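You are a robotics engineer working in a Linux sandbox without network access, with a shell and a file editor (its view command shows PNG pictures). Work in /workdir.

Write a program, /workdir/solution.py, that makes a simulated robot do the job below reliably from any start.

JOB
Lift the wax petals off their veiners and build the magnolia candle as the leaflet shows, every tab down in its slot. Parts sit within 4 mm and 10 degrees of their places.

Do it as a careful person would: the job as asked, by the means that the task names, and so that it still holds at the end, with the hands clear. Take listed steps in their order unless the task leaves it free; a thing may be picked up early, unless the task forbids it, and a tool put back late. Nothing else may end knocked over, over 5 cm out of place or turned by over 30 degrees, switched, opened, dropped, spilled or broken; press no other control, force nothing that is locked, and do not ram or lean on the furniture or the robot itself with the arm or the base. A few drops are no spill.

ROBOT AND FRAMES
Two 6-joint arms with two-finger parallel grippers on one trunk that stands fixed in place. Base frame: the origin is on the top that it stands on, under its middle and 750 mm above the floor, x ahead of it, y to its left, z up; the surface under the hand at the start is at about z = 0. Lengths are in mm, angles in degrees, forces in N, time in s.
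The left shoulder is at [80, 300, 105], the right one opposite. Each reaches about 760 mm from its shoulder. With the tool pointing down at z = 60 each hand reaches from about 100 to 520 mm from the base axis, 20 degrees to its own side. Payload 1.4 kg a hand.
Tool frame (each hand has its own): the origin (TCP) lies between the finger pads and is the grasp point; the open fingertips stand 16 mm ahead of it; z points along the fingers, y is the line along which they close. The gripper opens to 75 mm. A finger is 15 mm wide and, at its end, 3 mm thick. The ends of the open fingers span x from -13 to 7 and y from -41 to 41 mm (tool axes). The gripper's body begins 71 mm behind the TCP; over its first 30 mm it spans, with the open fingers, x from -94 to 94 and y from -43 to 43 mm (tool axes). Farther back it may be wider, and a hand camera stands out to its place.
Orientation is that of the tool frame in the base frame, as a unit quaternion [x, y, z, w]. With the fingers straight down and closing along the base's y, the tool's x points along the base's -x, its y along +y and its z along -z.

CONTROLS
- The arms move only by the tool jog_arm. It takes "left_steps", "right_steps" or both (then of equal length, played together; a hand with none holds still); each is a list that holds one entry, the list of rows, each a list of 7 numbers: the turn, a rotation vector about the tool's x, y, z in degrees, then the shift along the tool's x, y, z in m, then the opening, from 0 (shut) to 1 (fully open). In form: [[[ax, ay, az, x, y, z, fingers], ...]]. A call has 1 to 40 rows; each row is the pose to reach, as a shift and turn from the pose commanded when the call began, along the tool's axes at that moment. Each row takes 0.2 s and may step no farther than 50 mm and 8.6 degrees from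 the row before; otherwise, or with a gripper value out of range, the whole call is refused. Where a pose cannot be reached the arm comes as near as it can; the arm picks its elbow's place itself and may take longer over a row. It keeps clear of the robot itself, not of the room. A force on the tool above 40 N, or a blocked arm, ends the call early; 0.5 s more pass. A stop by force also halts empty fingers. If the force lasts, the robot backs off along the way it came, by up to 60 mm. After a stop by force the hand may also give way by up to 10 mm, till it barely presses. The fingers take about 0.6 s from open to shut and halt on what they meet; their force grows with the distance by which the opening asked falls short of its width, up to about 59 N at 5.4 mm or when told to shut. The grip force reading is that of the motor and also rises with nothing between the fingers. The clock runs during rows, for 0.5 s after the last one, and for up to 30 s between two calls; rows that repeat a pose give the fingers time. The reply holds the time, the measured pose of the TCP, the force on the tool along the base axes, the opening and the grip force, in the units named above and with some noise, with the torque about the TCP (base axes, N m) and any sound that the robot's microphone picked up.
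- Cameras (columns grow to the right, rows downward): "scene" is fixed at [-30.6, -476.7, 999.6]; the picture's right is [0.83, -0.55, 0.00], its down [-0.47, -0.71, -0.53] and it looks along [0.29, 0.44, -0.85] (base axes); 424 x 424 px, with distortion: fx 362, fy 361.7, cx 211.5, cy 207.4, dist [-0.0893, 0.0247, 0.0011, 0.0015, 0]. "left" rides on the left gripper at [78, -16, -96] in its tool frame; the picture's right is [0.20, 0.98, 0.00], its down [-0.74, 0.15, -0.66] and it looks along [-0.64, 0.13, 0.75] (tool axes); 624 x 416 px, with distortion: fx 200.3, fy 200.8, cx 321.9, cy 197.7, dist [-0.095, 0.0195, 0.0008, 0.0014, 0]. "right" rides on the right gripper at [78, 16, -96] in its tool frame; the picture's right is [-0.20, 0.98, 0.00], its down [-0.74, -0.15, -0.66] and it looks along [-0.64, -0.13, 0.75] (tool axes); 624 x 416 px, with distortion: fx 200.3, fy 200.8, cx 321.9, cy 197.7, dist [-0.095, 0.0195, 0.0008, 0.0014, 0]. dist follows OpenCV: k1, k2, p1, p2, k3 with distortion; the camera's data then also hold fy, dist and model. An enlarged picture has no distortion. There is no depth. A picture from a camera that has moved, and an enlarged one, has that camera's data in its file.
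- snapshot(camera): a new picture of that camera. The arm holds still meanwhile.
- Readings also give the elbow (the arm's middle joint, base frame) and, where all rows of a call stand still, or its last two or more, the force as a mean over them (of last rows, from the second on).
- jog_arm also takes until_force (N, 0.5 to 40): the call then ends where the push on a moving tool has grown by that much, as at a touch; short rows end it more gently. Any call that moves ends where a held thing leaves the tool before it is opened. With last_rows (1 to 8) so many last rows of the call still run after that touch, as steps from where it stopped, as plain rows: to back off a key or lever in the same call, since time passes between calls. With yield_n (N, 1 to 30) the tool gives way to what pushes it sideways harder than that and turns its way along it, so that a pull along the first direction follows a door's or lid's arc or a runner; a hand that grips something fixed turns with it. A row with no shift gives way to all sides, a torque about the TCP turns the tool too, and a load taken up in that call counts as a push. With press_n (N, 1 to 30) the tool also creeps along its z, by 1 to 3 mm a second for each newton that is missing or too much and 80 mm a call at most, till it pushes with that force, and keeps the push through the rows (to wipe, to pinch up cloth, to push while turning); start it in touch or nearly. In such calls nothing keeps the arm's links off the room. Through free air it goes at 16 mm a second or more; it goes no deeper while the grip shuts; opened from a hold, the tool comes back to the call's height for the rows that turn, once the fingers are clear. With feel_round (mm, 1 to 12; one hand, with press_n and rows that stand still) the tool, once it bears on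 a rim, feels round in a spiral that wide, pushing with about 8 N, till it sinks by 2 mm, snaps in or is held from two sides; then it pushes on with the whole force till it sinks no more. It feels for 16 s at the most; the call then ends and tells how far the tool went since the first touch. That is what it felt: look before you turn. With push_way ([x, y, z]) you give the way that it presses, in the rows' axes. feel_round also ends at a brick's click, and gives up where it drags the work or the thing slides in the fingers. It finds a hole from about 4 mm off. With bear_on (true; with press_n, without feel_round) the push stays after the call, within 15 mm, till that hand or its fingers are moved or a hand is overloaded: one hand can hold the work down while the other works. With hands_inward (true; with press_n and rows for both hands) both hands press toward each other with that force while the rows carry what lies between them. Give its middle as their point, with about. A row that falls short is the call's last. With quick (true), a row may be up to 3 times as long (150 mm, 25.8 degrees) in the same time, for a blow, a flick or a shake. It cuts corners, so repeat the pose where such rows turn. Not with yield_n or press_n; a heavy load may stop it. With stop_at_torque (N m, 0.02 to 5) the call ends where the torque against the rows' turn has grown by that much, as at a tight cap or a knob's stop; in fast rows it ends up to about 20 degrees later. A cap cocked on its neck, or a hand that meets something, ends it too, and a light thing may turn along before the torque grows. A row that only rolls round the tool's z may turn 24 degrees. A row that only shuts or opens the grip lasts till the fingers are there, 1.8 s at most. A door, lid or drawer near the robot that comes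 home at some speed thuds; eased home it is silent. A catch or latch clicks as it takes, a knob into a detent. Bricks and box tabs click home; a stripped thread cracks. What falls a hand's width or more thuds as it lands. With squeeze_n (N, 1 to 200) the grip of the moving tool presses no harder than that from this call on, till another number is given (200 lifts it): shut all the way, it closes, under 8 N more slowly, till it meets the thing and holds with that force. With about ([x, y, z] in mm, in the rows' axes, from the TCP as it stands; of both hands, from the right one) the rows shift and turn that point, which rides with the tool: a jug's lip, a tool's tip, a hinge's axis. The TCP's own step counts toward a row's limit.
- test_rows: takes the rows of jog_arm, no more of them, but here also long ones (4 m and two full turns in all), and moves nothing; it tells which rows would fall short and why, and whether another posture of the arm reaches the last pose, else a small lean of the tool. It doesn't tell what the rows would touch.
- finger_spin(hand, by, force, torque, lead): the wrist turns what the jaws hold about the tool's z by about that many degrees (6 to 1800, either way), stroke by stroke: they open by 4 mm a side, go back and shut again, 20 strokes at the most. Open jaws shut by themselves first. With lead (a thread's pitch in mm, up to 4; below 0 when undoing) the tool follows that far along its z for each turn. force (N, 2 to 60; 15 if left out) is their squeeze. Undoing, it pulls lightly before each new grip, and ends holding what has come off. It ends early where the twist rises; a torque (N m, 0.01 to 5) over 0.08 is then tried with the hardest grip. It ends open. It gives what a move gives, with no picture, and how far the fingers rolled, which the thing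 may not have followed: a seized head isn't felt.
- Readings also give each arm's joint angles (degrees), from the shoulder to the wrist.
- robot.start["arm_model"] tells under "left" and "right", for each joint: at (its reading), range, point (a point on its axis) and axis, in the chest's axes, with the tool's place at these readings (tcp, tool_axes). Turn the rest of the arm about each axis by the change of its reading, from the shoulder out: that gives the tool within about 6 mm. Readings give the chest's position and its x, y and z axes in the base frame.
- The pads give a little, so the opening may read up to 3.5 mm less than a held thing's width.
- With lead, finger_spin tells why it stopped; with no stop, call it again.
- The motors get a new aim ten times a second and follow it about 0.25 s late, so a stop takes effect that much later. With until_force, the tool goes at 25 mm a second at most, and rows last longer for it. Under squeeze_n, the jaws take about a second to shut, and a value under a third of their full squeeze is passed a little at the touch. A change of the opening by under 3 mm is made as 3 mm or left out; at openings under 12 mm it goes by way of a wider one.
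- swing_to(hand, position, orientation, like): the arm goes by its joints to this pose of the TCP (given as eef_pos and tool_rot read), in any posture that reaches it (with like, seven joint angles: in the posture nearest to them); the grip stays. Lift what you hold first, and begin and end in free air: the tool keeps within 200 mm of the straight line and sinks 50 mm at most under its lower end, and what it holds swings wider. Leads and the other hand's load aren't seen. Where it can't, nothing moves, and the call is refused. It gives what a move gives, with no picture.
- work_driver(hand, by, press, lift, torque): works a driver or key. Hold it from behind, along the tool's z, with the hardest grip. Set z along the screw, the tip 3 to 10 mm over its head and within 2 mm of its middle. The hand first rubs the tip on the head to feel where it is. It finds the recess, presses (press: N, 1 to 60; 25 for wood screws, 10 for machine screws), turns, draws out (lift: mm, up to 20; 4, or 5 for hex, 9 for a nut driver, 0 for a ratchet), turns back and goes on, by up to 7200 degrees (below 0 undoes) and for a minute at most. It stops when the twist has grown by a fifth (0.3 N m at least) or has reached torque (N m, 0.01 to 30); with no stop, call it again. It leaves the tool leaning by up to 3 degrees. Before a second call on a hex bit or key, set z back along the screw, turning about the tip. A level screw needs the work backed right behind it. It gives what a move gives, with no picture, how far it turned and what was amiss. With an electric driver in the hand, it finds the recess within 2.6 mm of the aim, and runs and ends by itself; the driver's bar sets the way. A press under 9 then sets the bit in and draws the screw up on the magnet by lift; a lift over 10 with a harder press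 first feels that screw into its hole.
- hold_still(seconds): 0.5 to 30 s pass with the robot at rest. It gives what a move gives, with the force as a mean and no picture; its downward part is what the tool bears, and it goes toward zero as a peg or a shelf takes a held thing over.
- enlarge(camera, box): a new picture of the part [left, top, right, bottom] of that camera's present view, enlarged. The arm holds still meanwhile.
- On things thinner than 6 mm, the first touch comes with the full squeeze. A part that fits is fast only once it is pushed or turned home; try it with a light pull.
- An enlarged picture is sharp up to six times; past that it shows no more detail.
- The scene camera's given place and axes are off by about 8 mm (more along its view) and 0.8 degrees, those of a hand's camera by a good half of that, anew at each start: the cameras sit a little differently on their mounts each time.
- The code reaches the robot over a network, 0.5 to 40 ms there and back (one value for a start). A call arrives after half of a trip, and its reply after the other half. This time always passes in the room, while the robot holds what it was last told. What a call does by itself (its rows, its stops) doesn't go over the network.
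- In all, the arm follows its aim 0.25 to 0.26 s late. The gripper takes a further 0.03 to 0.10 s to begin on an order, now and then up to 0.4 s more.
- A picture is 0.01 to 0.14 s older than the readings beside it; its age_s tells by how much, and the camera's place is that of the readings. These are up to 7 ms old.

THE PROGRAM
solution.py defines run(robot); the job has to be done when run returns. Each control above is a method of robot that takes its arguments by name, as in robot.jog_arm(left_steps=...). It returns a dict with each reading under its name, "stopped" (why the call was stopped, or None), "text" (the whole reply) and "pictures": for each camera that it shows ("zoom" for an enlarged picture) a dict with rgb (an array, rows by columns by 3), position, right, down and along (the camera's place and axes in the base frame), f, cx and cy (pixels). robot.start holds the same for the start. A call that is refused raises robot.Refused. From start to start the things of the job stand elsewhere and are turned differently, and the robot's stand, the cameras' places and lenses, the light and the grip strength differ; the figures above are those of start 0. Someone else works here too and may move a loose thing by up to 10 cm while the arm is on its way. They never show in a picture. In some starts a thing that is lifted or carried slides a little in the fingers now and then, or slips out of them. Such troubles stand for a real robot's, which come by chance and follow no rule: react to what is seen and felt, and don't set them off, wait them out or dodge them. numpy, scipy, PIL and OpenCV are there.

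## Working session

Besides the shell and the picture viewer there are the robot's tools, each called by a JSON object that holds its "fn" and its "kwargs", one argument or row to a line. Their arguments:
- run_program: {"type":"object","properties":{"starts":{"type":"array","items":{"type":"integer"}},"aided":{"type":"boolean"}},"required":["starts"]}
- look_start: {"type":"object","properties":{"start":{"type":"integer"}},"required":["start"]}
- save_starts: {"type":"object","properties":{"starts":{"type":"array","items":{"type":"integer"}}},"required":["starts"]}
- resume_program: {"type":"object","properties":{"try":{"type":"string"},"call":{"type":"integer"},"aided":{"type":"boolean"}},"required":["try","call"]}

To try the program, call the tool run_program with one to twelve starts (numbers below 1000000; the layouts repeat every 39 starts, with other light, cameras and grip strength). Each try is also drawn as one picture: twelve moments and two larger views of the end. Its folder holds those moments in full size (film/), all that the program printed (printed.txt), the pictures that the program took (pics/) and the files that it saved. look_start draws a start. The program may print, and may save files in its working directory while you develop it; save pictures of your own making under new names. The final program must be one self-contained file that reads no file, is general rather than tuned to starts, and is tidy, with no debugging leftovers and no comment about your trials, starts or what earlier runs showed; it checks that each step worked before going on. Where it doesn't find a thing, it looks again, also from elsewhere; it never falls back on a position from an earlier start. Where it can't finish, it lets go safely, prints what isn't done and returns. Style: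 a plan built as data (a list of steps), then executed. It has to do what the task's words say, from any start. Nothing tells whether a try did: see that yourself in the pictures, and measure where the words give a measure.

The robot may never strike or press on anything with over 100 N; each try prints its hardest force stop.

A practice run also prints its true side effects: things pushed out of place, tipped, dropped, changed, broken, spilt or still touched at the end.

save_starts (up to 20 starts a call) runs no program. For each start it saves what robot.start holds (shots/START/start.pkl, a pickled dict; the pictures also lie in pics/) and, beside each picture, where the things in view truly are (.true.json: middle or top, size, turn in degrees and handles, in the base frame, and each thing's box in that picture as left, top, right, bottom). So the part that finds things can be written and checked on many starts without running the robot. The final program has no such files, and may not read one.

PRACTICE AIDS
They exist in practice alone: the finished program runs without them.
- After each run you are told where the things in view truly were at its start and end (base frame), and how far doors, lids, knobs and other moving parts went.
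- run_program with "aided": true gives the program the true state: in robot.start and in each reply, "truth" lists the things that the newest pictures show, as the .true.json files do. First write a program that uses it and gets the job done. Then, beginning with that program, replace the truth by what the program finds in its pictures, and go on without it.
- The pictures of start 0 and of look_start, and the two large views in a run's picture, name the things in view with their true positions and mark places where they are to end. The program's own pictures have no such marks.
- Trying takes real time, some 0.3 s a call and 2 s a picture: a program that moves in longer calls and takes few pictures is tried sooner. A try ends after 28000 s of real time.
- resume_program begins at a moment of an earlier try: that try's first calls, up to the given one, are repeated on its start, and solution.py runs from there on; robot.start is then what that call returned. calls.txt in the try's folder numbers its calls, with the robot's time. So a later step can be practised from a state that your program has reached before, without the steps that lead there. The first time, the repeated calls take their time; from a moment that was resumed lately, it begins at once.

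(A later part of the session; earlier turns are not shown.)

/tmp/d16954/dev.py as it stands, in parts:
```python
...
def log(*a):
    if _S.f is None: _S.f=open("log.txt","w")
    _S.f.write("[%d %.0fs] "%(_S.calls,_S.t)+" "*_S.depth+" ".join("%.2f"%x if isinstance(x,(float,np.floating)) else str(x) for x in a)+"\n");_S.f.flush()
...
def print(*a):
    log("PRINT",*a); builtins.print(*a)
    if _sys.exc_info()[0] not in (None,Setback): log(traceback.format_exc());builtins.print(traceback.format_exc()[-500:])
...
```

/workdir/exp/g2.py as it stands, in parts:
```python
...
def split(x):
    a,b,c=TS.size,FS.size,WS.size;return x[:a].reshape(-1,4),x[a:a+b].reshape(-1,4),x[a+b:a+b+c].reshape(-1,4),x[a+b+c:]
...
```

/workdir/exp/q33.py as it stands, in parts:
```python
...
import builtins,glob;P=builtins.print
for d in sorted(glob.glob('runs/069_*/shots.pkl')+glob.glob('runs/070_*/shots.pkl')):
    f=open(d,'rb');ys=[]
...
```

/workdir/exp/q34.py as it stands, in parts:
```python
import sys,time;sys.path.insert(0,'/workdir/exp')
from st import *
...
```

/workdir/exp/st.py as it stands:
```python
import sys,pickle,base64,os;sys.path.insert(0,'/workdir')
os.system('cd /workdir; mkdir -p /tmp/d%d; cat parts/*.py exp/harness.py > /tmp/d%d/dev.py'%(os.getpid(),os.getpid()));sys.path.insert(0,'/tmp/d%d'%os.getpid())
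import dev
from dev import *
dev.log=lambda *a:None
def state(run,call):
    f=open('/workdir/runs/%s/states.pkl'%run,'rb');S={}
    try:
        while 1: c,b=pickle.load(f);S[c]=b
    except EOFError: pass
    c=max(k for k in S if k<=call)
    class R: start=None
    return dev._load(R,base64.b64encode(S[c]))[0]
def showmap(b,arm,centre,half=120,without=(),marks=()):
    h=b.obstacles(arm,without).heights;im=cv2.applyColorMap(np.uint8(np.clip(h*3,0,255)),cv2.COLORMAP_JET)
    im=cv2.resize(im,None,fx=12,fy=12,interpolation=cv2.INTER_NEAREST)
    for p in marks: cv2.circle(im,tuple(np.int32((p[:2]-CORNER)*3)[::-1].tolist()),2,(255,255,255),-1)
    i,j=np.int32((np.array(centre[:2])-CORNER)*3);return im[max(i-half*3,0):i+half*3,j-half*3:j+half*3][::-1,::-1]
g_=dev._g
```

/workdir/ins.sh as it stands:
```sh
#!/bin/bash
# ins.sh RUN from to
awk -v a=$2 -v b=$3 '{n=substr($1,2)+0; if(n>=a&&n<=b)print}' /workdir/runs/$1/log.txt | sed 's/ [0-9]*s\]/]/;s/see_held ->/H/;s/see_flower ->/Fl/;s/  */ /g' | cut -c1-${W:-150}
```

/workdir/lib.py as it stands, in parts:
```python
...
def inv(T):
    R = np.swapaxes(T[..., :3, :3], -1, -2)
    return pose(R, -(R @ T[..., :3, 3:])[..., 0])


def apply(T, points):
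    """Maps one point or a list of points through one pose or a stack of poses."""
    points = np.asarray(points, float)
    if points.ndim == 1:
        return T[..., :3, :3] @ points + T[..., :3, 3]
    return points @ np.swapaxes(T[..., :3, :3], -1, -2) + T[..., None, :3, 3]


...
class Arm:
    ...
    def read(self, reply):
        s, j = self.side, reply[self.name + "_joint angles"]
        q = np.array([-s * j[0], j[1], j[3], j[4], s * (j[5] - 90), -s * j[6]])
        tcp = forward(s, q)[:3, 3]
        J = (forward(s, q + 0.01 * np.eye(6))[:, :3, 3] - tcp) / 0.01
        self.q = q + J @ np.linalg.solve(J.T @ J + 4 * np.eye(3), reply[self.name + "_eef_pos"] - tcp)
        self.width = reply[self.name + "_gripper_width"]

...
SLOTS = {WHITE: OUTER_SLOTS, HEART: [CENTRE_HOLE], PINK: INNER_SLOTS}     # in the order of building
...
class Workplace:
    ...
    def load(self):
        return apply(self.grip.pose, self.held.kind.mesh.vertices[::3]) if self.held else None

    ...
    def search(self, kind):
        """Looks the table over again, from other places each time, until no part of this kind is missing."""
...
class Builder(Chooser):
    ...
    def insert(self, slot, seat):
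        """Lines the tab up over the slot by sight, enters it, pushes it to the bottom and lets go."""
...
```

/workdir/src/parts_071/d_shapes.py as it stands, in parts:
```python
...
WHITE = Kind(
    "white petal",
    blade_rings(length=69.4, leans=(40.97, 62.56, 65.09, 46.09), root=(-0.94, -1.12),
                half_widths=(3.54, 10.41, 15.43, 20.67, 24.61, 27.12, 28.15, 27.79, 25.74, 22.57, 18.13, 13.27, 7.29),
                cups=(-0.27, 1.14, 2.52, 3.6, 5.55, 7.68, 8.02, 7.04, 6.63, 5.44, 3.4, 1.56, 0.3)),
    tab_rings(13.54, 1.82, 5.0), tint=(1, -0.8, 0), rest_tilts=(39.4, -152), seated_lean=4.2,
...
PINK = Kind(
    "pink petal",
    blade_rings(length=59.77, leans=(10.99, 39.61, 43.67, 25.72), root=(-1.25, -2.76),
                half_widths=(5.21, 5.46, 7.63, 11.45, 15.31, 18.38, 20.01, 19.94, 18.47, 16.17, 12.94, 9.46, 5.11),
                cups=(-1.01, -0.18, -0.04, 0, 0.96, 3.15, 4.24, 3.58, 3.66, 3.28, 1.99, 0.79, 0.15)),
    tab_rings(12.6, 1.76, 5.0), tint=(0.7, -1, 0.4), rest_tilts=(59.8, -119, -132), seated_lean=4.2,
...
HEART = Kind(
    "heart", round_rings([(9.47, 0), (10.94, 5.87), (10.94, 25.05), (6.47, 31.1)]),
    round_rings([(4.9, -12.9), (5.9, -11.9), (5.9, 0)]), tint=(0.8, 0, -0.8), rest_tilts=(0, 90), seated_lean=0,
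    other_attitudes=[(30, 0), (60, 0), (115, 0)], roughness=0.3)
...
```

```bash
cd /workdir && W=200 ./ins.sh 072_start146 669 800 | cut -c1-190 | head -120
```

```text
[669] H 0.79 w 38.20 A phi 28 side -0 at [23.37 -0.02 32.81] F [ 0. 0.1 -3.1]
[669] insert 3 pink petal left A phi 28 side -0 at [23.37 -0.02 32.81]
[672] Fl 0.56 [-0.48 0.47 -0.44 -1.8 -0.64 -1.11]
[672] H 0.63 w 38.20 A phi 28 side 0 at [22.91 -0.04 32.79] foot [-1.64 1.42 54.16] yaw 1 tilt 2.5 roll 5.3 F [-0.7 -0.3 1.4]
[674] Fl 0.47 [-0.3 0.71 -0.29 -2.51 1.83 -1.32]
[674] H 0.76 w 38.20 A phi 27 side -0 at [21.06 -0.32 34.25] foot [ 4.72 2.19 13.42] yaw -0 tilt -1.0 roll -0.1 F [-3.7 2.3 -1. ]
[676] Fl 0.47 [-0.45 0.37 -0.29 -1.14 0.76 -0.59]
[676] H 0.82 w 38.20 A phi 26 side -0 at [21.12 -0.34 34.22] foot [ 0.33 -0.26 2.52] yaw -0 tilt -0.5 roll -0.2 F [ 3.3 -3.1 1.3]
[677] settle -> [ 0.43 -0.35 0.71 0.35 0.4 0.02]
[678] Fl 0.44 [-0.36 0.51 -0.28 -1.78 1.08 -0.51]
[678] H 0.81 w 38.20 A phi 26 side -0 at [21.16 -0.39 34.23] foot [0.09 1.37 2.37] yaw -1 tilt -0.5 roll 0.3 F [-1.5 0. -1.4]
[684] settle -> [ 0.05 -0.24 0.13 0.15 -0.01 0.23]
[685] Fl 0.45 [-0.3 0.54 -0.43 -2.55 0.18 -0.78]
[685] H 0.79 w 38.20 A phi 26 side 0 at [21.15 -0.32 34.3 ] foot [-1.3 0.22 2.49] yaw -0 tilt -0.2 roll -0.2 F [-0.2 0.7 -0.1]
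[687] settle -> [ 0.23 -0.5 0.11 -0.41 -0.41 -0.1 ]
[688] Fl 0.51 [-0.34 0.65 -0.34 -2.24 0.38 -0.88]
[688] H 0.79 w 38.20 A phi 26 side -0 at [21.18 -0.36 34.23] foot [-0.38 0.62 2.74] yaw 0 tilt -0.4 roll 0.1 F [-0.1 1.1 0. ]
[690] Fl 0.49 [-0.35 0.5 -0.34 -1.92 -0.08 -1.17]
[690] H 0.69 w 38.20 A phi 27 side -0 at [21.16 -0.34 34.26] foot [-0.04 -0.26 -1.86] yaw -0 tilt -0.6 roll -0.8 F [-0.6 1.6 1.5]
[692] Fl 0.47 [-0.49 0.36 -0.36 -1.29 -1. -0.59]
[692] H 0.76 w 38.20 A phi 27 side -0 at [21.16 -0.38 34.37] foot [ 0.75 -0.02 -2.5 ] yaw 0 tilt 0.0 roll 0.1 F [ 3.2 -1.8 2.8]
[693] enter -> False 0
[694] Fl 0.49 [-0.26 0.47 -0.22 -1.17 0.81 -1.22]
[694] H 0.81 w 38.20 A phi 27 side -0 at [21.15 -0.33 34.31] foot [-0.76 0.36 3.79] yaw 0 tilt 0.4 roll 0.4 F [-4.7 2.6 -0.8]
[695] settle -> [ 0.17 0.48 -0.28 -0.15 -0.26 -0.45]
[696] Fl 0.48 [-0.44 0.57 -0.17 -1.58 -0.01 -0.87]
[696] H 0.84 w 38.20 A phi 27 side -0 at [21.15 -0.26 34.37] foot [-0.53 0.34 3.87] yaw -0 tilt 0.7 roll 0.3 F [0. 0.2 0.3]
[697] settle -> [ 0.04 0.67 0.1 -0.38 0.08 -0.23]
[698] Fl 0.48 [-0.48 0.54 -0.2 -1.37 -0.63 -0.69]
[698] H 0.85 w 38.20 A phi 27 side -0 at [21.07 -0.37 34.4 ] foot [0.19 0.53 3.9 ] yaw 0 tilt 0.5 roll 0.4 F [ 0.2 -0.5 -0.1]
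[700] Fl 0.50 [-0.37 0.62 -0.19 -1.69 -0.14 -1.31]
[700] H 0.71 w 38.20 A phi 27 side -0 at [21.12 -0.34 34.3 ] foot [ 0.45 -0.61 -2.26] yaw 0 tilt 0.2 roll -0.7 F [-3.7 2.3 0.1]
[702] Fl 0.46 [-0.59 0.38 -0.05 0.43 -0.01 -0.61]
[702] H 0.65 w 38.20 A phi 28 side -0 at [21.05 -0.37 34.55] foot [ 3.81 -0.08 -4.23] yaw -0 tilt -0.1 roll 0.1 F [ 2.5 -2.6 2.7]
[702] enter -> True 0.80
[704] Fl 0.47 [-0.49 0.38 -0.01 0.66 0.42 -1.7 ]
[704] H 0.78 w 38.20 A phi 33 side -0 at [20.34 -0.41 34.84] foot [ 2.18 -0.03 -3.72] yaw -0 tilt 4.6 roll 0.2 F [-1.4 0.4 4.3]
[706] Fl 0.44 [-0.35 0.53 0.04 -0.35 1.16 -1.44]
[706] H 0.57 w 38.20 A phi 51 side 0 at [20.84 -0.23 33.89] foot [-3.36 -0.38 0.86] yaw -1 tilt 16.4 roll -0.3 F [-5.7 1.4 1.5]
[706] PRINT seat pink petal 4 of 5: the left arm can't reach that pose
[706] back_off 38.20
[709] set_down [130. 184.28 7.86] yaw -90 tilt 59.8 roll 0.0
[712] settle -> [-0.32 -0.24 -0.16 1.28 -1.06 0.7 ]
[714] take_stock pink petal cpu 179 pics 239
[714] review 9
[717] Fl 0.40 [ 0.08 -0.05 0.06 1.01 0.08 -0.52]
[717] check_seated -> white 1 0.93 [0.07 0.42 0.41] ok | white 0 0.74 [0.09 1.31 1.33] ok | white 4 0.82 [0.21 1.27 1.25] ok | white 2 0.82 [0.57 1.1 0.86] ok | white 3 0.53 [0.05 1.91 2.31]
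[719] inspect -> left pink petal True 0.78 [127.95 184.3 9.56] yaw -90 tilt 57.6 roll -0.8 low 1.26 true [128.0, 157.0, 2.0] yaw -91.0 tilt 59
[721] choose -> pink petal None [127.95 184.3 9.56] left A phi 28 side 0 at [24.5 0. 31.94] cost 3.2 left 3.2
[724] measure -> 0.82 [127.72 187.13 10.42] yaw -90 tilt 59.3 roll -0.9 low 2.41
[725] settle -> [-0.13 -0.02 -0.2 0.67 -0.75 -0.93]
[726] measure -> 0.82 [128.53 187.65 10.61] yaw -89 tilt 59.5 roll -0.9 low 2.65
[728] settle -> [-0.16 -0.3 0.42 0.41 -0.32 -0.5 ]
[728] close_on [-78. 23. 115. 72. 5. 11.] A phi 28 side -0 at [23.31 -0.43 32.22] F [-0.1 1.7 1.1]
[731] H 0.88 w 38.20 A phi 28 side 0 at [22.93 -0.11 32.41] F [-0.5 -0.4 -1.9]
[731] insert 3 pink petal left A phi 28 side 0 at [22.93 -0.11 32.41]
[734] Fl 0.54 [-0.44 0.63 -0.06 -0.8 -0.82 -1.25]
[734] H 0.73 w 38.20 A phi 28 side -0 at [22.33 -0.17 32.59] foot [-0.77 -2.68 55.3 ] yaw 1 tilt 2.2 roll 3.7 F [-4.2 2.9 -3.3]
[736] Fl 0.50 [-0.52 0.56 0.04 -0.32 -0.1 -1.46]
[736] H 0.77 w 38.20 A phi 25 side -0 at [20.96 -0.18 33.7 ] foot [ 4.33 2.61 14.54] yaw -1 tilt -2.8 roll 1.1 F [-1.1 -0.8 1.9]
[738] Fl 0.47 [-0.51 0.33 -0.25 -0.86 -1.22 -0.31]
[738] H 0.77 w 38.20 A phi 26 side -0 at [20.86 -0.2 33.76] foot [-2.67 0.4 2.87] yaw 0 tilt -0.1 roll 0.0 F [ 3.9 -2.8 0.9]
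[742] settle -> [ 0.86 -0.75 -0.05 -0.23 0.24 -0.39]
[743] Fl 0.49 [-0.46 0.48 -0.09 -0.76 0.05 -0.75]
[743] H 0.81 w 38.20 A phi 26 side 0 at [20.88 -0.24 33.8 ] foot [0.64 1.67 3.66] yaw -0 tilt -0.9 roll 0.2 F [ 0.1 -0.6 -0.1]
[744] settle -> [ 0.39 -0.53 -0.04 -0.2 0.17 0.26]
[745] Fl 0.49 [-0.38 0.52 -0.01 -1.08 0.34 -0.9 ]
[745] H 0.86 w 38.20 A phi 25 side 1 at [21.01 -0.22 33.69] foot [-0.19 1.31 3.57] yaw -0 tilt -1.0 roll -0.2 F [-1.4 2.3 -2. ]
[747] Fl 0.46 [-0.39 0.52 -0.03 -0.71 0.33 -1.16]
[747] H 0.66 w 38.20 A phi 26 side 0 at [20.84 -0.24 33.88] foot [ 0.6 0.35 -2.42] yaw -0 tilt -1.1 roll -0.9 F [-2.1 2.2 2.5]
[749] Fl 0.48 [-0.5 0.32 -0.22 -0.65 -1.27 -0.77]
[749] H 0.77 w 38.20 A phi 26 side 0 at [20.75 -0.22 33.92] foot [ 0.32 0.58 -2.44] yaw 0 tilt -0.4 roll 0.6 F [ 3.3 -1.8 3.8]
[750] enter -> False 0
[751] Fl 0.47 [-0.3 0.58 -0.21 -1.85 -0.42 -1.18]
[751] H 0.75 w 38.20 A phi 26 side 0 at [20.77 -0.24 33.85] foot [-0.69 -0.84 2.34] yaw 0 tilt -0.3 roll 0.0 F [-2.5 3.1 -1.3]
[757] settle -> [ 0.82 -0.65 -0.29 0.05 -0.9 -0.5 ]
[758] Fl 0.50 [-0.34 0.48 -0.04 -0.27 0.38 -0.84]
[758] H 0.76 w 38.20 A phi 26 side 0 at [20.82 -0.26 33.85] foot [ 1.91 -0.49 2.66] yaw 0 tilt -1.1 roll 0.1 F [-1.4 0.5 -0.2]
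[759] settle -> [ 0.85 -0.32 0.58 -0.21 0.03 0.3 ]
[760] Fl 0.50 [-0.42 0.51 0.07 0.05 0.49 -0.98]
[760] H 0.79 w 38.20 A phi 26 side 1 at [20.91 -0.24 33.83] foot [0.7 0.43 2.58] yaw -1 tilt -0.5 roll 0.2 F [ 0.4 -0.3 -0.1]
[762] Fl 0.46 [-0.32 0.56 0.01 -0.47 0.41 -1.33]
[762] H 0.79 w 38.20 A phi 26 side 1 at [20.8 -0.28 33.93] foot [ 0.87 -0.45 -2.46] yaw -1 tilt -0.4 roll -0.6 F [-2.1 1.4 0.9]
[764] Fl 0.47 [-0.5 0.31 -0.05 -0.01 -1.01 -0.65]
[764] H 0.74 w 38.20 A phi 26 side 1 at [20.62 -0.35 33.99] foot [ 0.86 -0.35 -2.59] yaw 0 tilt -0.3 roll -0.0 F [ 3.2 -1.6 4. ]
[765] enter -> False 0.80
[766] Fl 0.50 [-0.44 0.49 -0.03 -1.24 -0.52 -0.38]
[766] H 0.80 w 38.20 A phi 26 side 1 at [20.71 -0.29 33.88] foot [-0.63 -0.81 3.53] yaw 0 tilt 0.1 roll -0.1 F [-0.4 -0.1 -1.7]
[768] settle -> [ 0.19 0.2 0.46 -0.37 -0.42 0.43]
[769] Fl 0.50 [-0.44 0.49 -0.1 -0.26 -0.28 -0.94]
[769] H 0.84 w 38.20 A phi 26 side 1 at [20.81 -0.28 33.88] foot [-0.96 0.06 3.8 ] yaw -0 tilt 0.5 roll 0.1 F [-0.1 0.1 0.7]
[771] Fl 0.48 [-0.42 0.54 -0. -0.37 -0.09 -1.31]
[771] H 0.81 w 38.20 A phi 27 side 1 at [20.7 -0.31 33.85] foot [-0.59 -1.14 -2.31] yaw -1 tilt 0.5 roll -1.1 F [-1.7 -0.2 1.3]
[773] Fl 0.46 [-0.7 0.36 0.15 1.03 -0.25 -0.61]
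[773] H 0.60 w 38.20 A phi 28 side 1 at [20.76 -0.39 34.12] foot [ 3.62 -0.45 -4.92] yaw -1 tilt 0.3 roll 0.2 F [ 3. -3.5 2. ]
[773] enter -> True -0.80
[775] Fl 0.44 [-0.52 0.39 0.1 0.7 0.1 -1.55]
[775] H 0.67 w 38.20 A phi 47 side 1 at [19.99 -0.4 33.91] foot [-5.21 -0.32 -1.09] yaw 1 tilt 17.4 roll -0.3 F [-1.4 -0.5 2.4]
[777] Fl 0.36 [-0.49 0.39 0.31 -0.26 0.78 -1.28]
[777] H 0.69 w 38.20 A phi 71 side -1 at [22.2 0.01 33.66] foot [-11.09 -0.79 3.78] yaw 2 tilt 22.3 roll 0.2 F [-6.8 1.1 1.5]
[777] PRINT seat pink petal 4 of 5: the left arm can't reach that pose
[777] back_off 38.20
[779] set_down [231.14 172.76 7.86] yaw -120 tilt 59.8 roll 0.0
[782] settle -> [-0.27 -0.03 -0.1 -0.24 -1.01 0.76]
[784] take_stock pink petal cpu 187 pics 262
[784] review 9
[786] Fl 0.45 [ 0.12 0.47 0.12 0.1 -0.27 0.8 ]
[786] check_seated -> white 1 0.90 [0.21 0.45 0.68] ok | white 0 0.81 [0.27 1.23 1.28] ok | white 4 0.90 [1.05 2.83 2.31] ok | white 2 0.86 [0.74 0.86 0.41] ok | white 3 0.74 [0.05 1.35 1.41
[788] inspect -> left pink petal True 0.82 [230.25 175.74 10.25] yaw -120 tilt 57.5 roll -0.8 low 1.93 true [218.0, 146.0, 2.0] yaw -122.0 tilt 59
[788] choose -> pink petal None [230.25 175.74 10.25] left A phi 28 side 0 at [24.5 0. 31.94] cost 3.1 left 3.2
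[791] measure -> 0.91 [230.88 175.69 9.11] yaw -121 tilt 59.2 roll -0.6 low 1.11
[792] settle -> [ 0.05 -0.34 -0.17 -0.12 -1.24 1.74]
[793] measure -> 0.84 [230.6 175.57 9.2 ] yaw -120 tilt 59.4 roll -0.5 low 1.22
[798] settle -> [-0.32 0.14 -0.23 0.16 -1.02 -0.86]
[798] close_on [-75. 20. 120. 63. 21. 41.] A phi 28 side -0 at [22.96 -0.71 31.83] F [0. 1.1 0.8]
```

```bash
cd /workdir && cat > exp/q35.py <<'E'
import re,glob,numpy as np
rows=[]
for f in sorted(glob.glob('runs/06[5-9]_*/log.txt')+glob.glob('runs/07*/log.txt')):
    L=open(f).read().split('\n');i=0
    while i<len(L):
        m=re.search(r'\[(\d+) .*\] +insert (\d) (\w+).* (left|right) ([AB]) phi (-?\d+) side -?\d+ at \[(.*)\]',L[i])
        if m:
            g0=np.array(m[7].split(),float);j=i+1;seq=[];ent=[];last=None;gs=[]
            while j<len(L) and not re.search(r'check_seated|PRINT|take_stock',L[j]):
                h=re.search(r'see_held -> ([\d.]+).* at \[(.*?)\] foot \[(.*?)\]',L[j])
                if h: last=np.array(h[3].split(),float);gs.append((np.array(h[2].split(),float),last))
                e=re.search(r'enter -> (\w+) (\S+)',L[j])
                if e: ent.append((e[1][0],last,gs[-1][0]-g0))
                j+=1
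            pre=[g for g,ft in gs if ft[2]>1.5]
            rows.append((f.split('/')[1],m[1],m[3],m[2],m[4][0],m[5],m[6],ent,'PRINT' in L[min(j,len(L)-1)],(pre[-1]-g0) if pre else None))
        i+=1
np.set_printoptions(precision=1,suppress=True)
print(len(rows))
for r in rows:
    if r[7] and (len(r[7])>1 or r[8] or abs(r[7][0][1][:2]).max()>1.8): print(*r[:7],'FAIL' if r[8] else '',' | '.join('%s %s'%e[:2] for e in r[7]),'dg',r[9])
for kind in('white','pink','heart'):
  for ab in 'AB':
    d=np.array([r[9] for r in rows if r[2]==kind and r[5]==ab and r[9] is not None and r[7]])
    e=np.array([r[7][-1][1] for r in rows if r[2]==kind and r[5]==ab and r[7] and r[7][-1][0]=='T'])
    if len(d):print(kind,ab,len(d),'dg',d.mean(0),d.std(0),'foot at entry',e.mean(0),e.std(0))
E
python3 exp/q35.py
```

```text
701
065_start57 203 white 3 l A 40  F [0.3 0.2 0.9] | T [-0.7  0.1 -3.2] dg [ 0.   0.2 -0.2]
065_start57 323 white 1 r A 33  F [-0.5 -0.8 -0.4] | T [-1.5  0.2 -6.6] dg [ 0.5 -0.  -0.1]
065_start57 701 pink 0 r A 28  T [ 2.  -0.2 -8.4] dg [-1.1  0.1  0.4]
065_start58 412 pink 1 r A 41  F [ 0.9 -1.   1.1] | F [1.9 0.2 0.7] | T [-1.4  0.1 -4.5] dg [-1.2  0.4  1.2]
065_start61 550 pink 0 r A 28  F [-1.1  0.5 -0.6] | T [-0.5  0.5 -7.4] dg [-0.7  0.   0.2]
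066_start103 842 pink 0 l A 28  F [ 0.1  0.8 -0.5] | T [-0.3 -0.4 -6.4] dg [-0.8 -0.1  0.4]
066_start65 394 pink 3 r B -39  F [ 1.3  0.3 -0.4] | F [ 1.3 -0.2 -0.5] | T [-1.3  0.2 -8.6] dg [-0.  -0.1 -0.2]
066_start67 245 white 4 l A 41  F [-0.7  0.1  1. ] | F [1.  0.2 1.2] | T [-2.2 -0.1 -8.8] dg [ 1.   0.3 -0.7]
066_start78 552 pink 2 l B -38  T [-2.   0.3 -3.3] dg [2.5 0.4 1. ]
066_start78 621 pink 4 l A 34  T [ 2.6  0.5 -7.3] dg [-1.6 -0.2  0.9]
066_start79 238 white 4 l A 32  F [-0.5 -0.2 -0.3] | T [-1.7  0.1 -5.2] dg [ 0.3  0.2 -0.2]
066_start82 378 pink 2 r B 40  F [-0.2 -0.4  0.5] | T [-0.4  0.3 -4.1] dg [-1.9 -0.1 -0.9]
066_start82 598 pink 0 r A 40  F [-0.5  0.8 -0.5] | T [ 1.   0.1 -6.9] dg [-1.7  0.1  0.6]
066_start83 239 white 0 r A 25  F [ 1.5 -0.4  0.6] | T [-1.7 -0.2 -3.7] dg [0.6 0.1 0.3]
066_start83 627 pink 0 r A 28 FAIL T [-0.1  0.6 -6.3] dg [-0.9  0.   0.4]
066_start94 471 heart 0 l B 13  F [-0.1  0.7 -1.7] | F [-0.1 -0.2 -0.9] | T [ 0.4  1.2 -3.1] dg [-0.2 -0.3 -1. ]
068_start37 501 pink 1 r A 40  F [ 2.2 -0.3  0.4] | T [-0.4  0.7 -4.7] dg [-1.5  0.3  0.9]
068_start37 635 pink 4 r A 28  T [ 2.2  0.1 -5.1] dg [-1.7  0.1  1.2]
068_start37 703 pink 0 r A 39 FAIL F [ 1.9 -0.2 -2.4] | F [ 1.3 -0.3 -2.6] | T [ 1.2  0.  -3.5] dg [-7.1  0.5 -3.6]
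069_start107 656 pink 0 r A 34  F [-0.1  0.8  0.1] | T [ 0.6  0.  -5.6] dg [-1.  -0.   0.4]
069_start108 194 white 0 l A 48  T [-2.1  0.3 -5.9] dg [0.  0.1 0.5]
069_start108 286 white 4 l A 32  T [-2.1 -0.  -3.3] dg [ 0.9  0.3 -0.6]
069_start108 588 pink 2 l B -20  T [-2.   0.2 -4. ] dg [0.1 0.2 0.2]
069_start110 415 white 4 l A 32  T [-2.2  0.  -6.7] dg [ 0.2  0.3 -0.1]
069_start110 542 heart 0 r B -3  F [0.3 0.1 0.3] | T [-0.2 -0.2 -5.2] dg [ 0.1 -0.1  0.4]
069_start110 902 pink 3 l A 34  T [ 2.4 -0.3 -6.7] dg [-3.3 -0.2 -0.8]
069_start111 394 pink 1 r A 29  F [ 1.5 -0.4 -0.1] | T [-0.1  0.  -6.2] dg [-0.4  0.2  0.2]
069_start112 418 pink 4 l A 28  F [-0.3  0.3  0. ] | T [-0.1 -0.7 -6.3] dg [-1.2 -0.2  0.7]
069_start114 583 pink 3 r B -25  F [-0.4 -0.5  0.9] | T [ 0.6  0.3 -5.7] dg [ 0.2  0.9 -0.1]
069_start115 612 pink 4 r A 28  F [ 0.1  0.6 -1.7] | T [ 0.7 -0.9 -2.9] dg [-1.6  0.1  1.1]
069_start116 304 white 0 r A 32  T [-2.1 -0.4 -8. ] dg [ 0.2 -0.1  0.3]
070_start117 523 pink 2 l B -38  F [ 0.4  0.3 -0.6] | T [-1.6 -0.7 -4.1] dg [0.9 0.3 0.3]
070_start121 529 pink 3 l A 28  F [ 0.4 -0.2 -2.1] | T [ 1.2 -0.9 -3.2] dg [-1.  -0.2  0.8]
070_start123 594 pink 1 r A 40  F [ 0.6 -0.6 -0.5] | T [-0.3 -0.2 -3.5] dg [-0.8  0.3  0.3]
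070_start127 227 white 4 l A 32  T [-1.9  0.  -3.4] dg [ 0.2  0.2 -0.1]
072_start145 728 pink 0 r A 35 FAIL F [ 0.6  0.2 -1.7] | F [ 0.4 -0.2 -1. ] | F [-1.6  0.4  0.2] dg [-3.7  0.8  1.5]
072_start145 790 pink 0 r A 33  T [ 2.   0.5 -4.4] dg [-2.8  0.4  1.5]
072_start146 669 pink 3 l A 28 FAIL F [ 0.8 -0.  -2.5] | T [ 3.8 -0.1 -4.2] dg [-2.3 -0.3  1.6]
072_start146 731 pink 3 l A 28 FAIL F [ 0.3  0.6 -2.4] | F [ 0.9 -0.3 -2.6] | T [ 3.6 -0.5 -4.9] dg [-0.7  0.1  1.2]
072_start148 334 white 2 l B 16  F [ 0.1  0.1 -2.4] | T [ 0.2  0.2 -7.5] dg [-0.1 -0.  -0.4]
white A 112 dg [0.1 0.1 0. ] [0.3 0.1 0.2] foot at entry [-0.6 -0.  -5.1] [0.6 0.3 1.8]
white B 178 dg [-0.4 -0.  -0.1] [0.7 0.1 0.6] foot at entry [ 0.3  0.  -5.2] [0.4 0.4 1.9]
pink A 201 dg [-1.1  0.1  0.4] [0.7 0.3 0.6] foot at entry [ 0.2  0.  -5.2] [0.8 0.4 1.6]
pink B 147 dg [ 0.1 -0.   0.4] [0.6 0.2 0.4] foot at entry [-0.6 -0.1 -4.6] [0.5 0.5 1.5]
heart A 31 dg [-0.1  0.   0.6] [0.3 0.3 0.8] foot at entry [-0.2 -0.2 -5.3] [0.4 0.3 2. ]
heart B 27 dg [0.  0.  0.4] [0.2 0.4 0.6] foot at entry [-0.3 -0.1 -5.1] [0.4 0.4 2. ]
```

```bash
cd /workdir && cat parts/e_vision.py | sed -n 1,400p | grep -n "def \|^class " ; sed -n '/^def track/,/^def [a-z_]*(/p' parts/e_vision.py; sed -n '/def see_held/,/def crowns/p' parts/i_building.py; python3 shot.py 072_start146 669 672 676 696 -c 2
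```

```text
6:class Estimate:
12:    def loosened(self, degrees, mm, about=(0, 0, 0)):
18:def guess(T, degrees, mm, about=(0, 0, 0)):
22:def sample(image, uv, interpolation=cv2.INTER_LINEAR):
29:class Picture:
32:    def __init__(self, arm, data):
40:    def camera(self):
43:    def pixels(self, local):
51:    def project(self, points):
54:    def inside(self, uv, border=0):
57:    def lookup(self, image, points):
60:    def at_height(self, uv, height):
68:    def hand(self):
71:    def depths(self, bodies, behind=None):
85:def find_edges(picture, uv, normals, tints, reach):
101:def visible_outline(picture, body, T, cover):
117:def outline_in_picture(picture, view, points, ways):
124:def cover_of(picture, others=()):
129:def cover_for(kind, picture, others):
135:def track(picture, body, prior, cover, reaches=(4, 2.5, 1.5, 0.8, 0.6)):
def track(picture, body, prior, cover, reaches=(4, 2.5, 1.5, 0.8, 0.6)):
    """Fits a body's outline to the edges in an enlarged picture, searching within each reach (mm) in turn."""
    T, prior_weight = prior.pose, np.linalg.inv(prior.cov)
    for turn, reach in enumerate(reaches):
        if turn % 2 == 0:
            points, ways, tints, whole = visible_outline(picture, body, T, cover)
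            if len(points) < 12:
                return Estimate(prior.pose, prior.cov)
        view = inv(picture.camera) @ T
        uv, normals, depth = outline_in_picture(picture, view, points, ways)
        scale = picture.focal[0] / depth
        offsets, contrast = find_edges(picture, uv, normals, tints, max(reach * np.median(scale), 2))
        gradient = np.c_[normals, -(normals * (uv - picture.centre)).sum(1) / picture.focal[0]] @ view[:3, :3]
        J, gaps, step = np.c_[np.cross(points, gradient), gradient], offsets / scale, np.zeros(6)
        trust = np.clip(contrast / 0.04 - 0.5, 0, 1)
        noise = max(reach / 4, body[0][0].roughness, 0.4 / np.median(scale))
        for _ in range(5):
            agreement = trust / (1 + ((gaps - J @ step) / noise) ** 2)
            weighted = J.T * agreement / (3 * noise) ** 2
            information = weighted @ J + prior_weight
            step = np.linalg.solve(information, weighted @ gaps + prior_weight @ to_twist(inv(T) @ prior.pose))
        T = T @ from_twist(step)
    found = trust * np.exp(-0.5 * ((gaps - J @ step) / (2 * noise)) ** 2)
    return Estimate(T, np.linalg.inv(information), found.sum() / max(len(points), 0.4 * whole))
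    def see_held(self, picture, mesh, degrees, others):
        """Measures the held part, which should have moved between the pads by no more than about that much."""
        arm, kind = self.arm, self.held.kind
        if self.slipped():
            raise Setback(f"the {kind.name} has slipped from the fingers")
        cover, best = cover_for(kind, picture, others), None
        for swing, slack in [(0, degrees)] + [(swing, 10) for swing in (0, -14, 14, -28, 28, -45, 45)]:
            prior = Estimate(pose(rot("y", swing), [0, 0, 10]) @ pose(at=[0, 0, -10]) @ self.grip.pose, self.grip.cov)
            prior = prior.loosened([slack / 2, slack, slack / 2], slack / 3, inv(prior.pose)[:3, 3])
            prior.pose = arm.tool() @ prior.pose
            fit = track(picture, [(mesh, TOOL)], prior, cover, search_steps(slack))
            best = fit if best is None or fit.score > max(best.score + 0.12, 0.45) else best
            if best.score > 0.6:
                break
        if best.score < 0.3:
            raise Setback(f"the {kind.name} can't be made out between the fingers")
        self.grip = Estimate(inv(arm.tool()) @ best.pose, best.cov, best.score)

    def crowns(self, but=None):
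```

View /workdir/v/s.png

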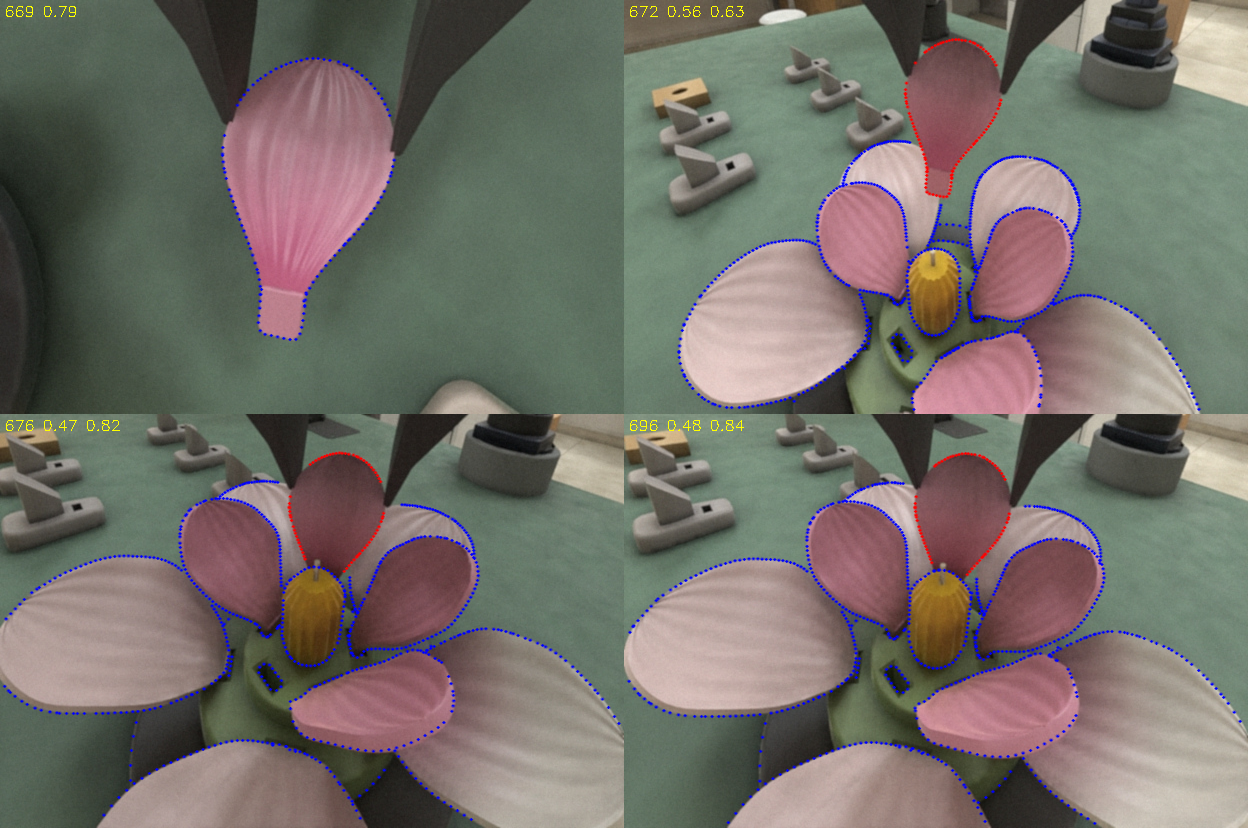

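```bash
cd /workdir && cat > exp/q36.py <<'E'
import sys,re,glob;sys.path.insert(0,'/workdir/exp')
from st import *
import builtins;P=builtins.print
K={'white':WHITE,'pink':PINK,'heart':HEART};out=[]
for f in sorted(glob.glob('runs/06[5-9]_*/log.txt')+glob.glob('runs/07*/log.txt')):
    sh={}
    try:
        g=open(f.replace('log.txt','shots.pkl'),'rb')
        while 1:
            s=pickle.load(g);s.pop('jpg');sh[s['call']]=s
    except (EOFError,FileNotFoundError): pass
    L=open(f).read().split('\n')
    for i,l in enumerate(L):
        m=re.search(r'\[(\d+) .*\] +insert (\d) (\w+).* (left|right) ([AB]) phi (-?\d+)',l)
        if not m: continue
        kind=K[m[3]];calls=[int(m[1])];hs=[99];j=i+1;ent=[]
        while j<len(L) and not re.search(r'check_seated|PRINT|take_stock',L[j]):
            h=re.search(r'\[(\d+) .*see_held -> ([\d.]+).* foot \[(.*?)\]',L[j])
            if h: calls.append(int(h[1]));hs.append(float(h[3].split()[2]))
            e=re.search(r'enter -> (\w+)',L[j])
            if e: ent.append((e[1][0],len(calls)-1))
            j+=1
        if j>=len(L) or not ent: continue
        try:
            seq=[]
            for c in calls:
                s=sh[c];held=[x for x in s['fits'] if x['body'][0][0].startswith(kind.name)][0]
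                fl=[x for x in s['fits'] if x['body'][0][0]=='base']
                seq.append(dict(cam=s['camera'],tool=s['tool'],T=held['pose'],score=held['score'],F=fl[0]['pose'] if fl else None,uv=held['uv']))
        except (KeyError,IndexError): continue
        out.append(dict(run=f.split('/')[1],call=calls[0],kind=m[3],slot=int(m[2]),ab=m[5],phi=int(m[6]),ent=ent,hs=hs,seq=seq,ok='check_seated' in L[j]))
pickle.dump(out,open('/tmp/ins.pkl','wb'));P(len(out))
E
python3 exp/q36.py
cat > exp/q37.py <<'E'
import sys;sys.path.insert(0,'/workdir/exp')
from st import *
import builtins;P=builtins.print
np.set_printoptions(precision=2,suppress=True)
K={'white':WHITE,'pink':PINK,'heart':HEART}
D=pickle.load(open('/tmp/ins.pkl','rb'))
for k in('white','pink'):
  for ab in 'AB':
    R=[]
    for d in D:
        if d['kind']!=k or d['ab']!=ab or not d['ok'] or len(d['ent'])>1: continue
        kind=K[k];S=d['seq'];pre=d['ent'][0][1]
        pre=max(i for i in range(pre) if d['hs'][i]>1.5)
        G=[inv(s['cam'])@s['T'] for s in S]
        r=[]
        for at in (d['ent'][0][1],-1):
            e=S[at];sl=inv(e['F']@SLOTS[kind][d['slot']])@e['cam']
            r+=[apply(sl@g,kind.foot) for g in (G[0],G[1],G[pre],G[at])]
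        R.append(r)
    R=np.array(R);P(k,ab,len(R))
    mad=lambda a:1.48*np.median(abs(a-np.median(a,0)),0)
    for i,n in enumerate(['first','hover','pre','own']*2): P('  ',['entry','home'][i//4],n,np.median(R[:,i],0),'mad',mad(R[:,i]),'std',R[:,i].std(0))
E
python3 exp/q37.py; grep -n "SLOT_DEPTH *=\|SLOT" parts/d_shapes.py | head
```

```text
695
white A 107
   entry first [-0.31 -0.03 -4.86] mad [0.47 0.39 2.24] std [0.77 0.31 1.98]
   entry hover [-0.37 -0.16 -4.72] mad [0.4  0.37 2.23] std [0.59 0.32 1.93]
   entry pre [-0.35 -0.1  -4.7 ] mad [0.4  0.33 2.21] std [0.45 0.32 1.85]
   entry own [-0.48 -0.08 -4.04] mad [0.6  0.35 2.37] std [ 6.53  0.45 12.2 ]
   home first [ -0.04  -0.14 -11.91] mad [0.49 0.39 0.32] std [1.   0.33 0.79]
   home hover [ -0.11  -0.21 -11.91] mad [0.43 0.39 0.39] std [0.84 0.37 0.67]
   home pre [ -0.1   -0.18 -12.04] mad [0.42 0.4  0.33] std [0.63 0.35 0.54]
   home own [ -0.4   -0.05 -11.58] mad [0.59 0.34 0.69] std [ 6.64  0.49 12.88]
white B 177
   entry first [ 0.11 -0.03 -4.72] mad [0.47 0.54 2.1 ] std [1.2  0.45 2.1 ]
   entry hover [ 0.27  0.02 -4.73] mad [0.41 0.47 2.06] std [0.54 0.41 1.91]
   entry pre [ 0.32  0.08 -4.58] mad [0.5  0.41 2.04] std [0.43 0.38 1.91]
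   entry own [ 0.26  0.07 -4.56] mad [0.47 0.44 2.04] std [0.42 0.37 1.91]
   home first [  0.15  -0.03 -11.61] mad [0.5  0.52 0.34] std [1.21 0.43 0.93]
   home hover [  0.25   0.   -11.6 ] mad [0.44 0.46 0.3 ] std [0.57 0.38 0.47]
   home pre [  0.36   0.1  -11.44] mad [0.46 0.44 0.33] std [0.45 0.36 0.38]
   home own [  0.27   0.08 -11.29] mad [0.41 0.44 0.33] std [0.37 0.35 0.36]
pink A 185
   entry first [-0.82  0.08 -4.78] mad [0.64 0.46 1.96] std [1.11 0.47 1.76]
   entry hover [-0.54  0.04 -5.16] mad [0.54 0.41 1.84] std [0.63 0.37 1.74]
   entry pre [-0.    0.07 -5.29] mad [0.65 0.36 1.85] std [0.7  0.37 1.64]
   entry own [ 0.12  0.04 -5.3 ] mad [0.67 0.38 1.9 ] std [2.64 0.49 3.09]
   home first [ -0.57   0.17 -11.43] mad [1.02 0.41 0.51] std [1.52 0.44 0.68]
   home hover [ -0.2    0.12 -11.73] mad [0.92 0.4  0.48] std [1.2  0.35 0.63]
   home pre [  0.38   0.14 -11.77] mad [0.75 0.38 0.51] std [1.04 0.33 0.54]
   home own [  0.49   0.08 -11.79] mad [0.53 0.46 0.45] std [4.09 0.56 4.32]
pink B 143
   entry first [ 0.28 -0.07 -3.93] mad [0.68 0.65 1.69] std [2.69 0.65 3.28]
   entry hover [ 0.17  0.01 -3.97] mad [0.69 0.62 1.55] std [1.   0.56 1.74]
   entry pre [ 0.07 -0.1  -4.22] mad [0.55 0.56 1.51] std [0.67 0.52 1.68]
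   entry own [-0.49 -0.02 -3.98] mad [0.5  0.55 1.4 ] std [6.62 0.55 1.52]
   home first [  0.79  -0.01 -12.88] mad [1.04 0.38 1.16] std [2.78 0.51 3.1 ]
   home hover [  0.77   0.01 -13.01] mad [1.26 0.39 0.96] std [1.28 0.39 0.94]
   home pre [  0.6   -0.03 -13.3 ] mad [1.09 0.34 1.03] std [0.99 0.39 0.95]
   home own [ -0.81  -0.   -12.46] mad [0.35 0.34 0.76] std [4.18 0.48 0.72]
127:OUTER_SLOTS = [pose(rot("z", a), rot("z", a) @ [32, 0, 28]) for a in range(36, 360, 72)]
128:INNER_SLOTS = [pose(rot("z", a), rot("z", a) @ [18, 0, 36]) for a in range(0, 360, 72)]
131:SLOT_HALF_SIZE, CHAMFER = np.array([2.22, 5.32, 0]), 1.22
142:        points = SLOT_HALF_SIZE * (normals + np.cross(UP, normals) * [[u] for _, u in mouth]) - CHAMFER * UP
143:        slots = np.array(OUTER_SLOTS + INNER_SLOTS)
```

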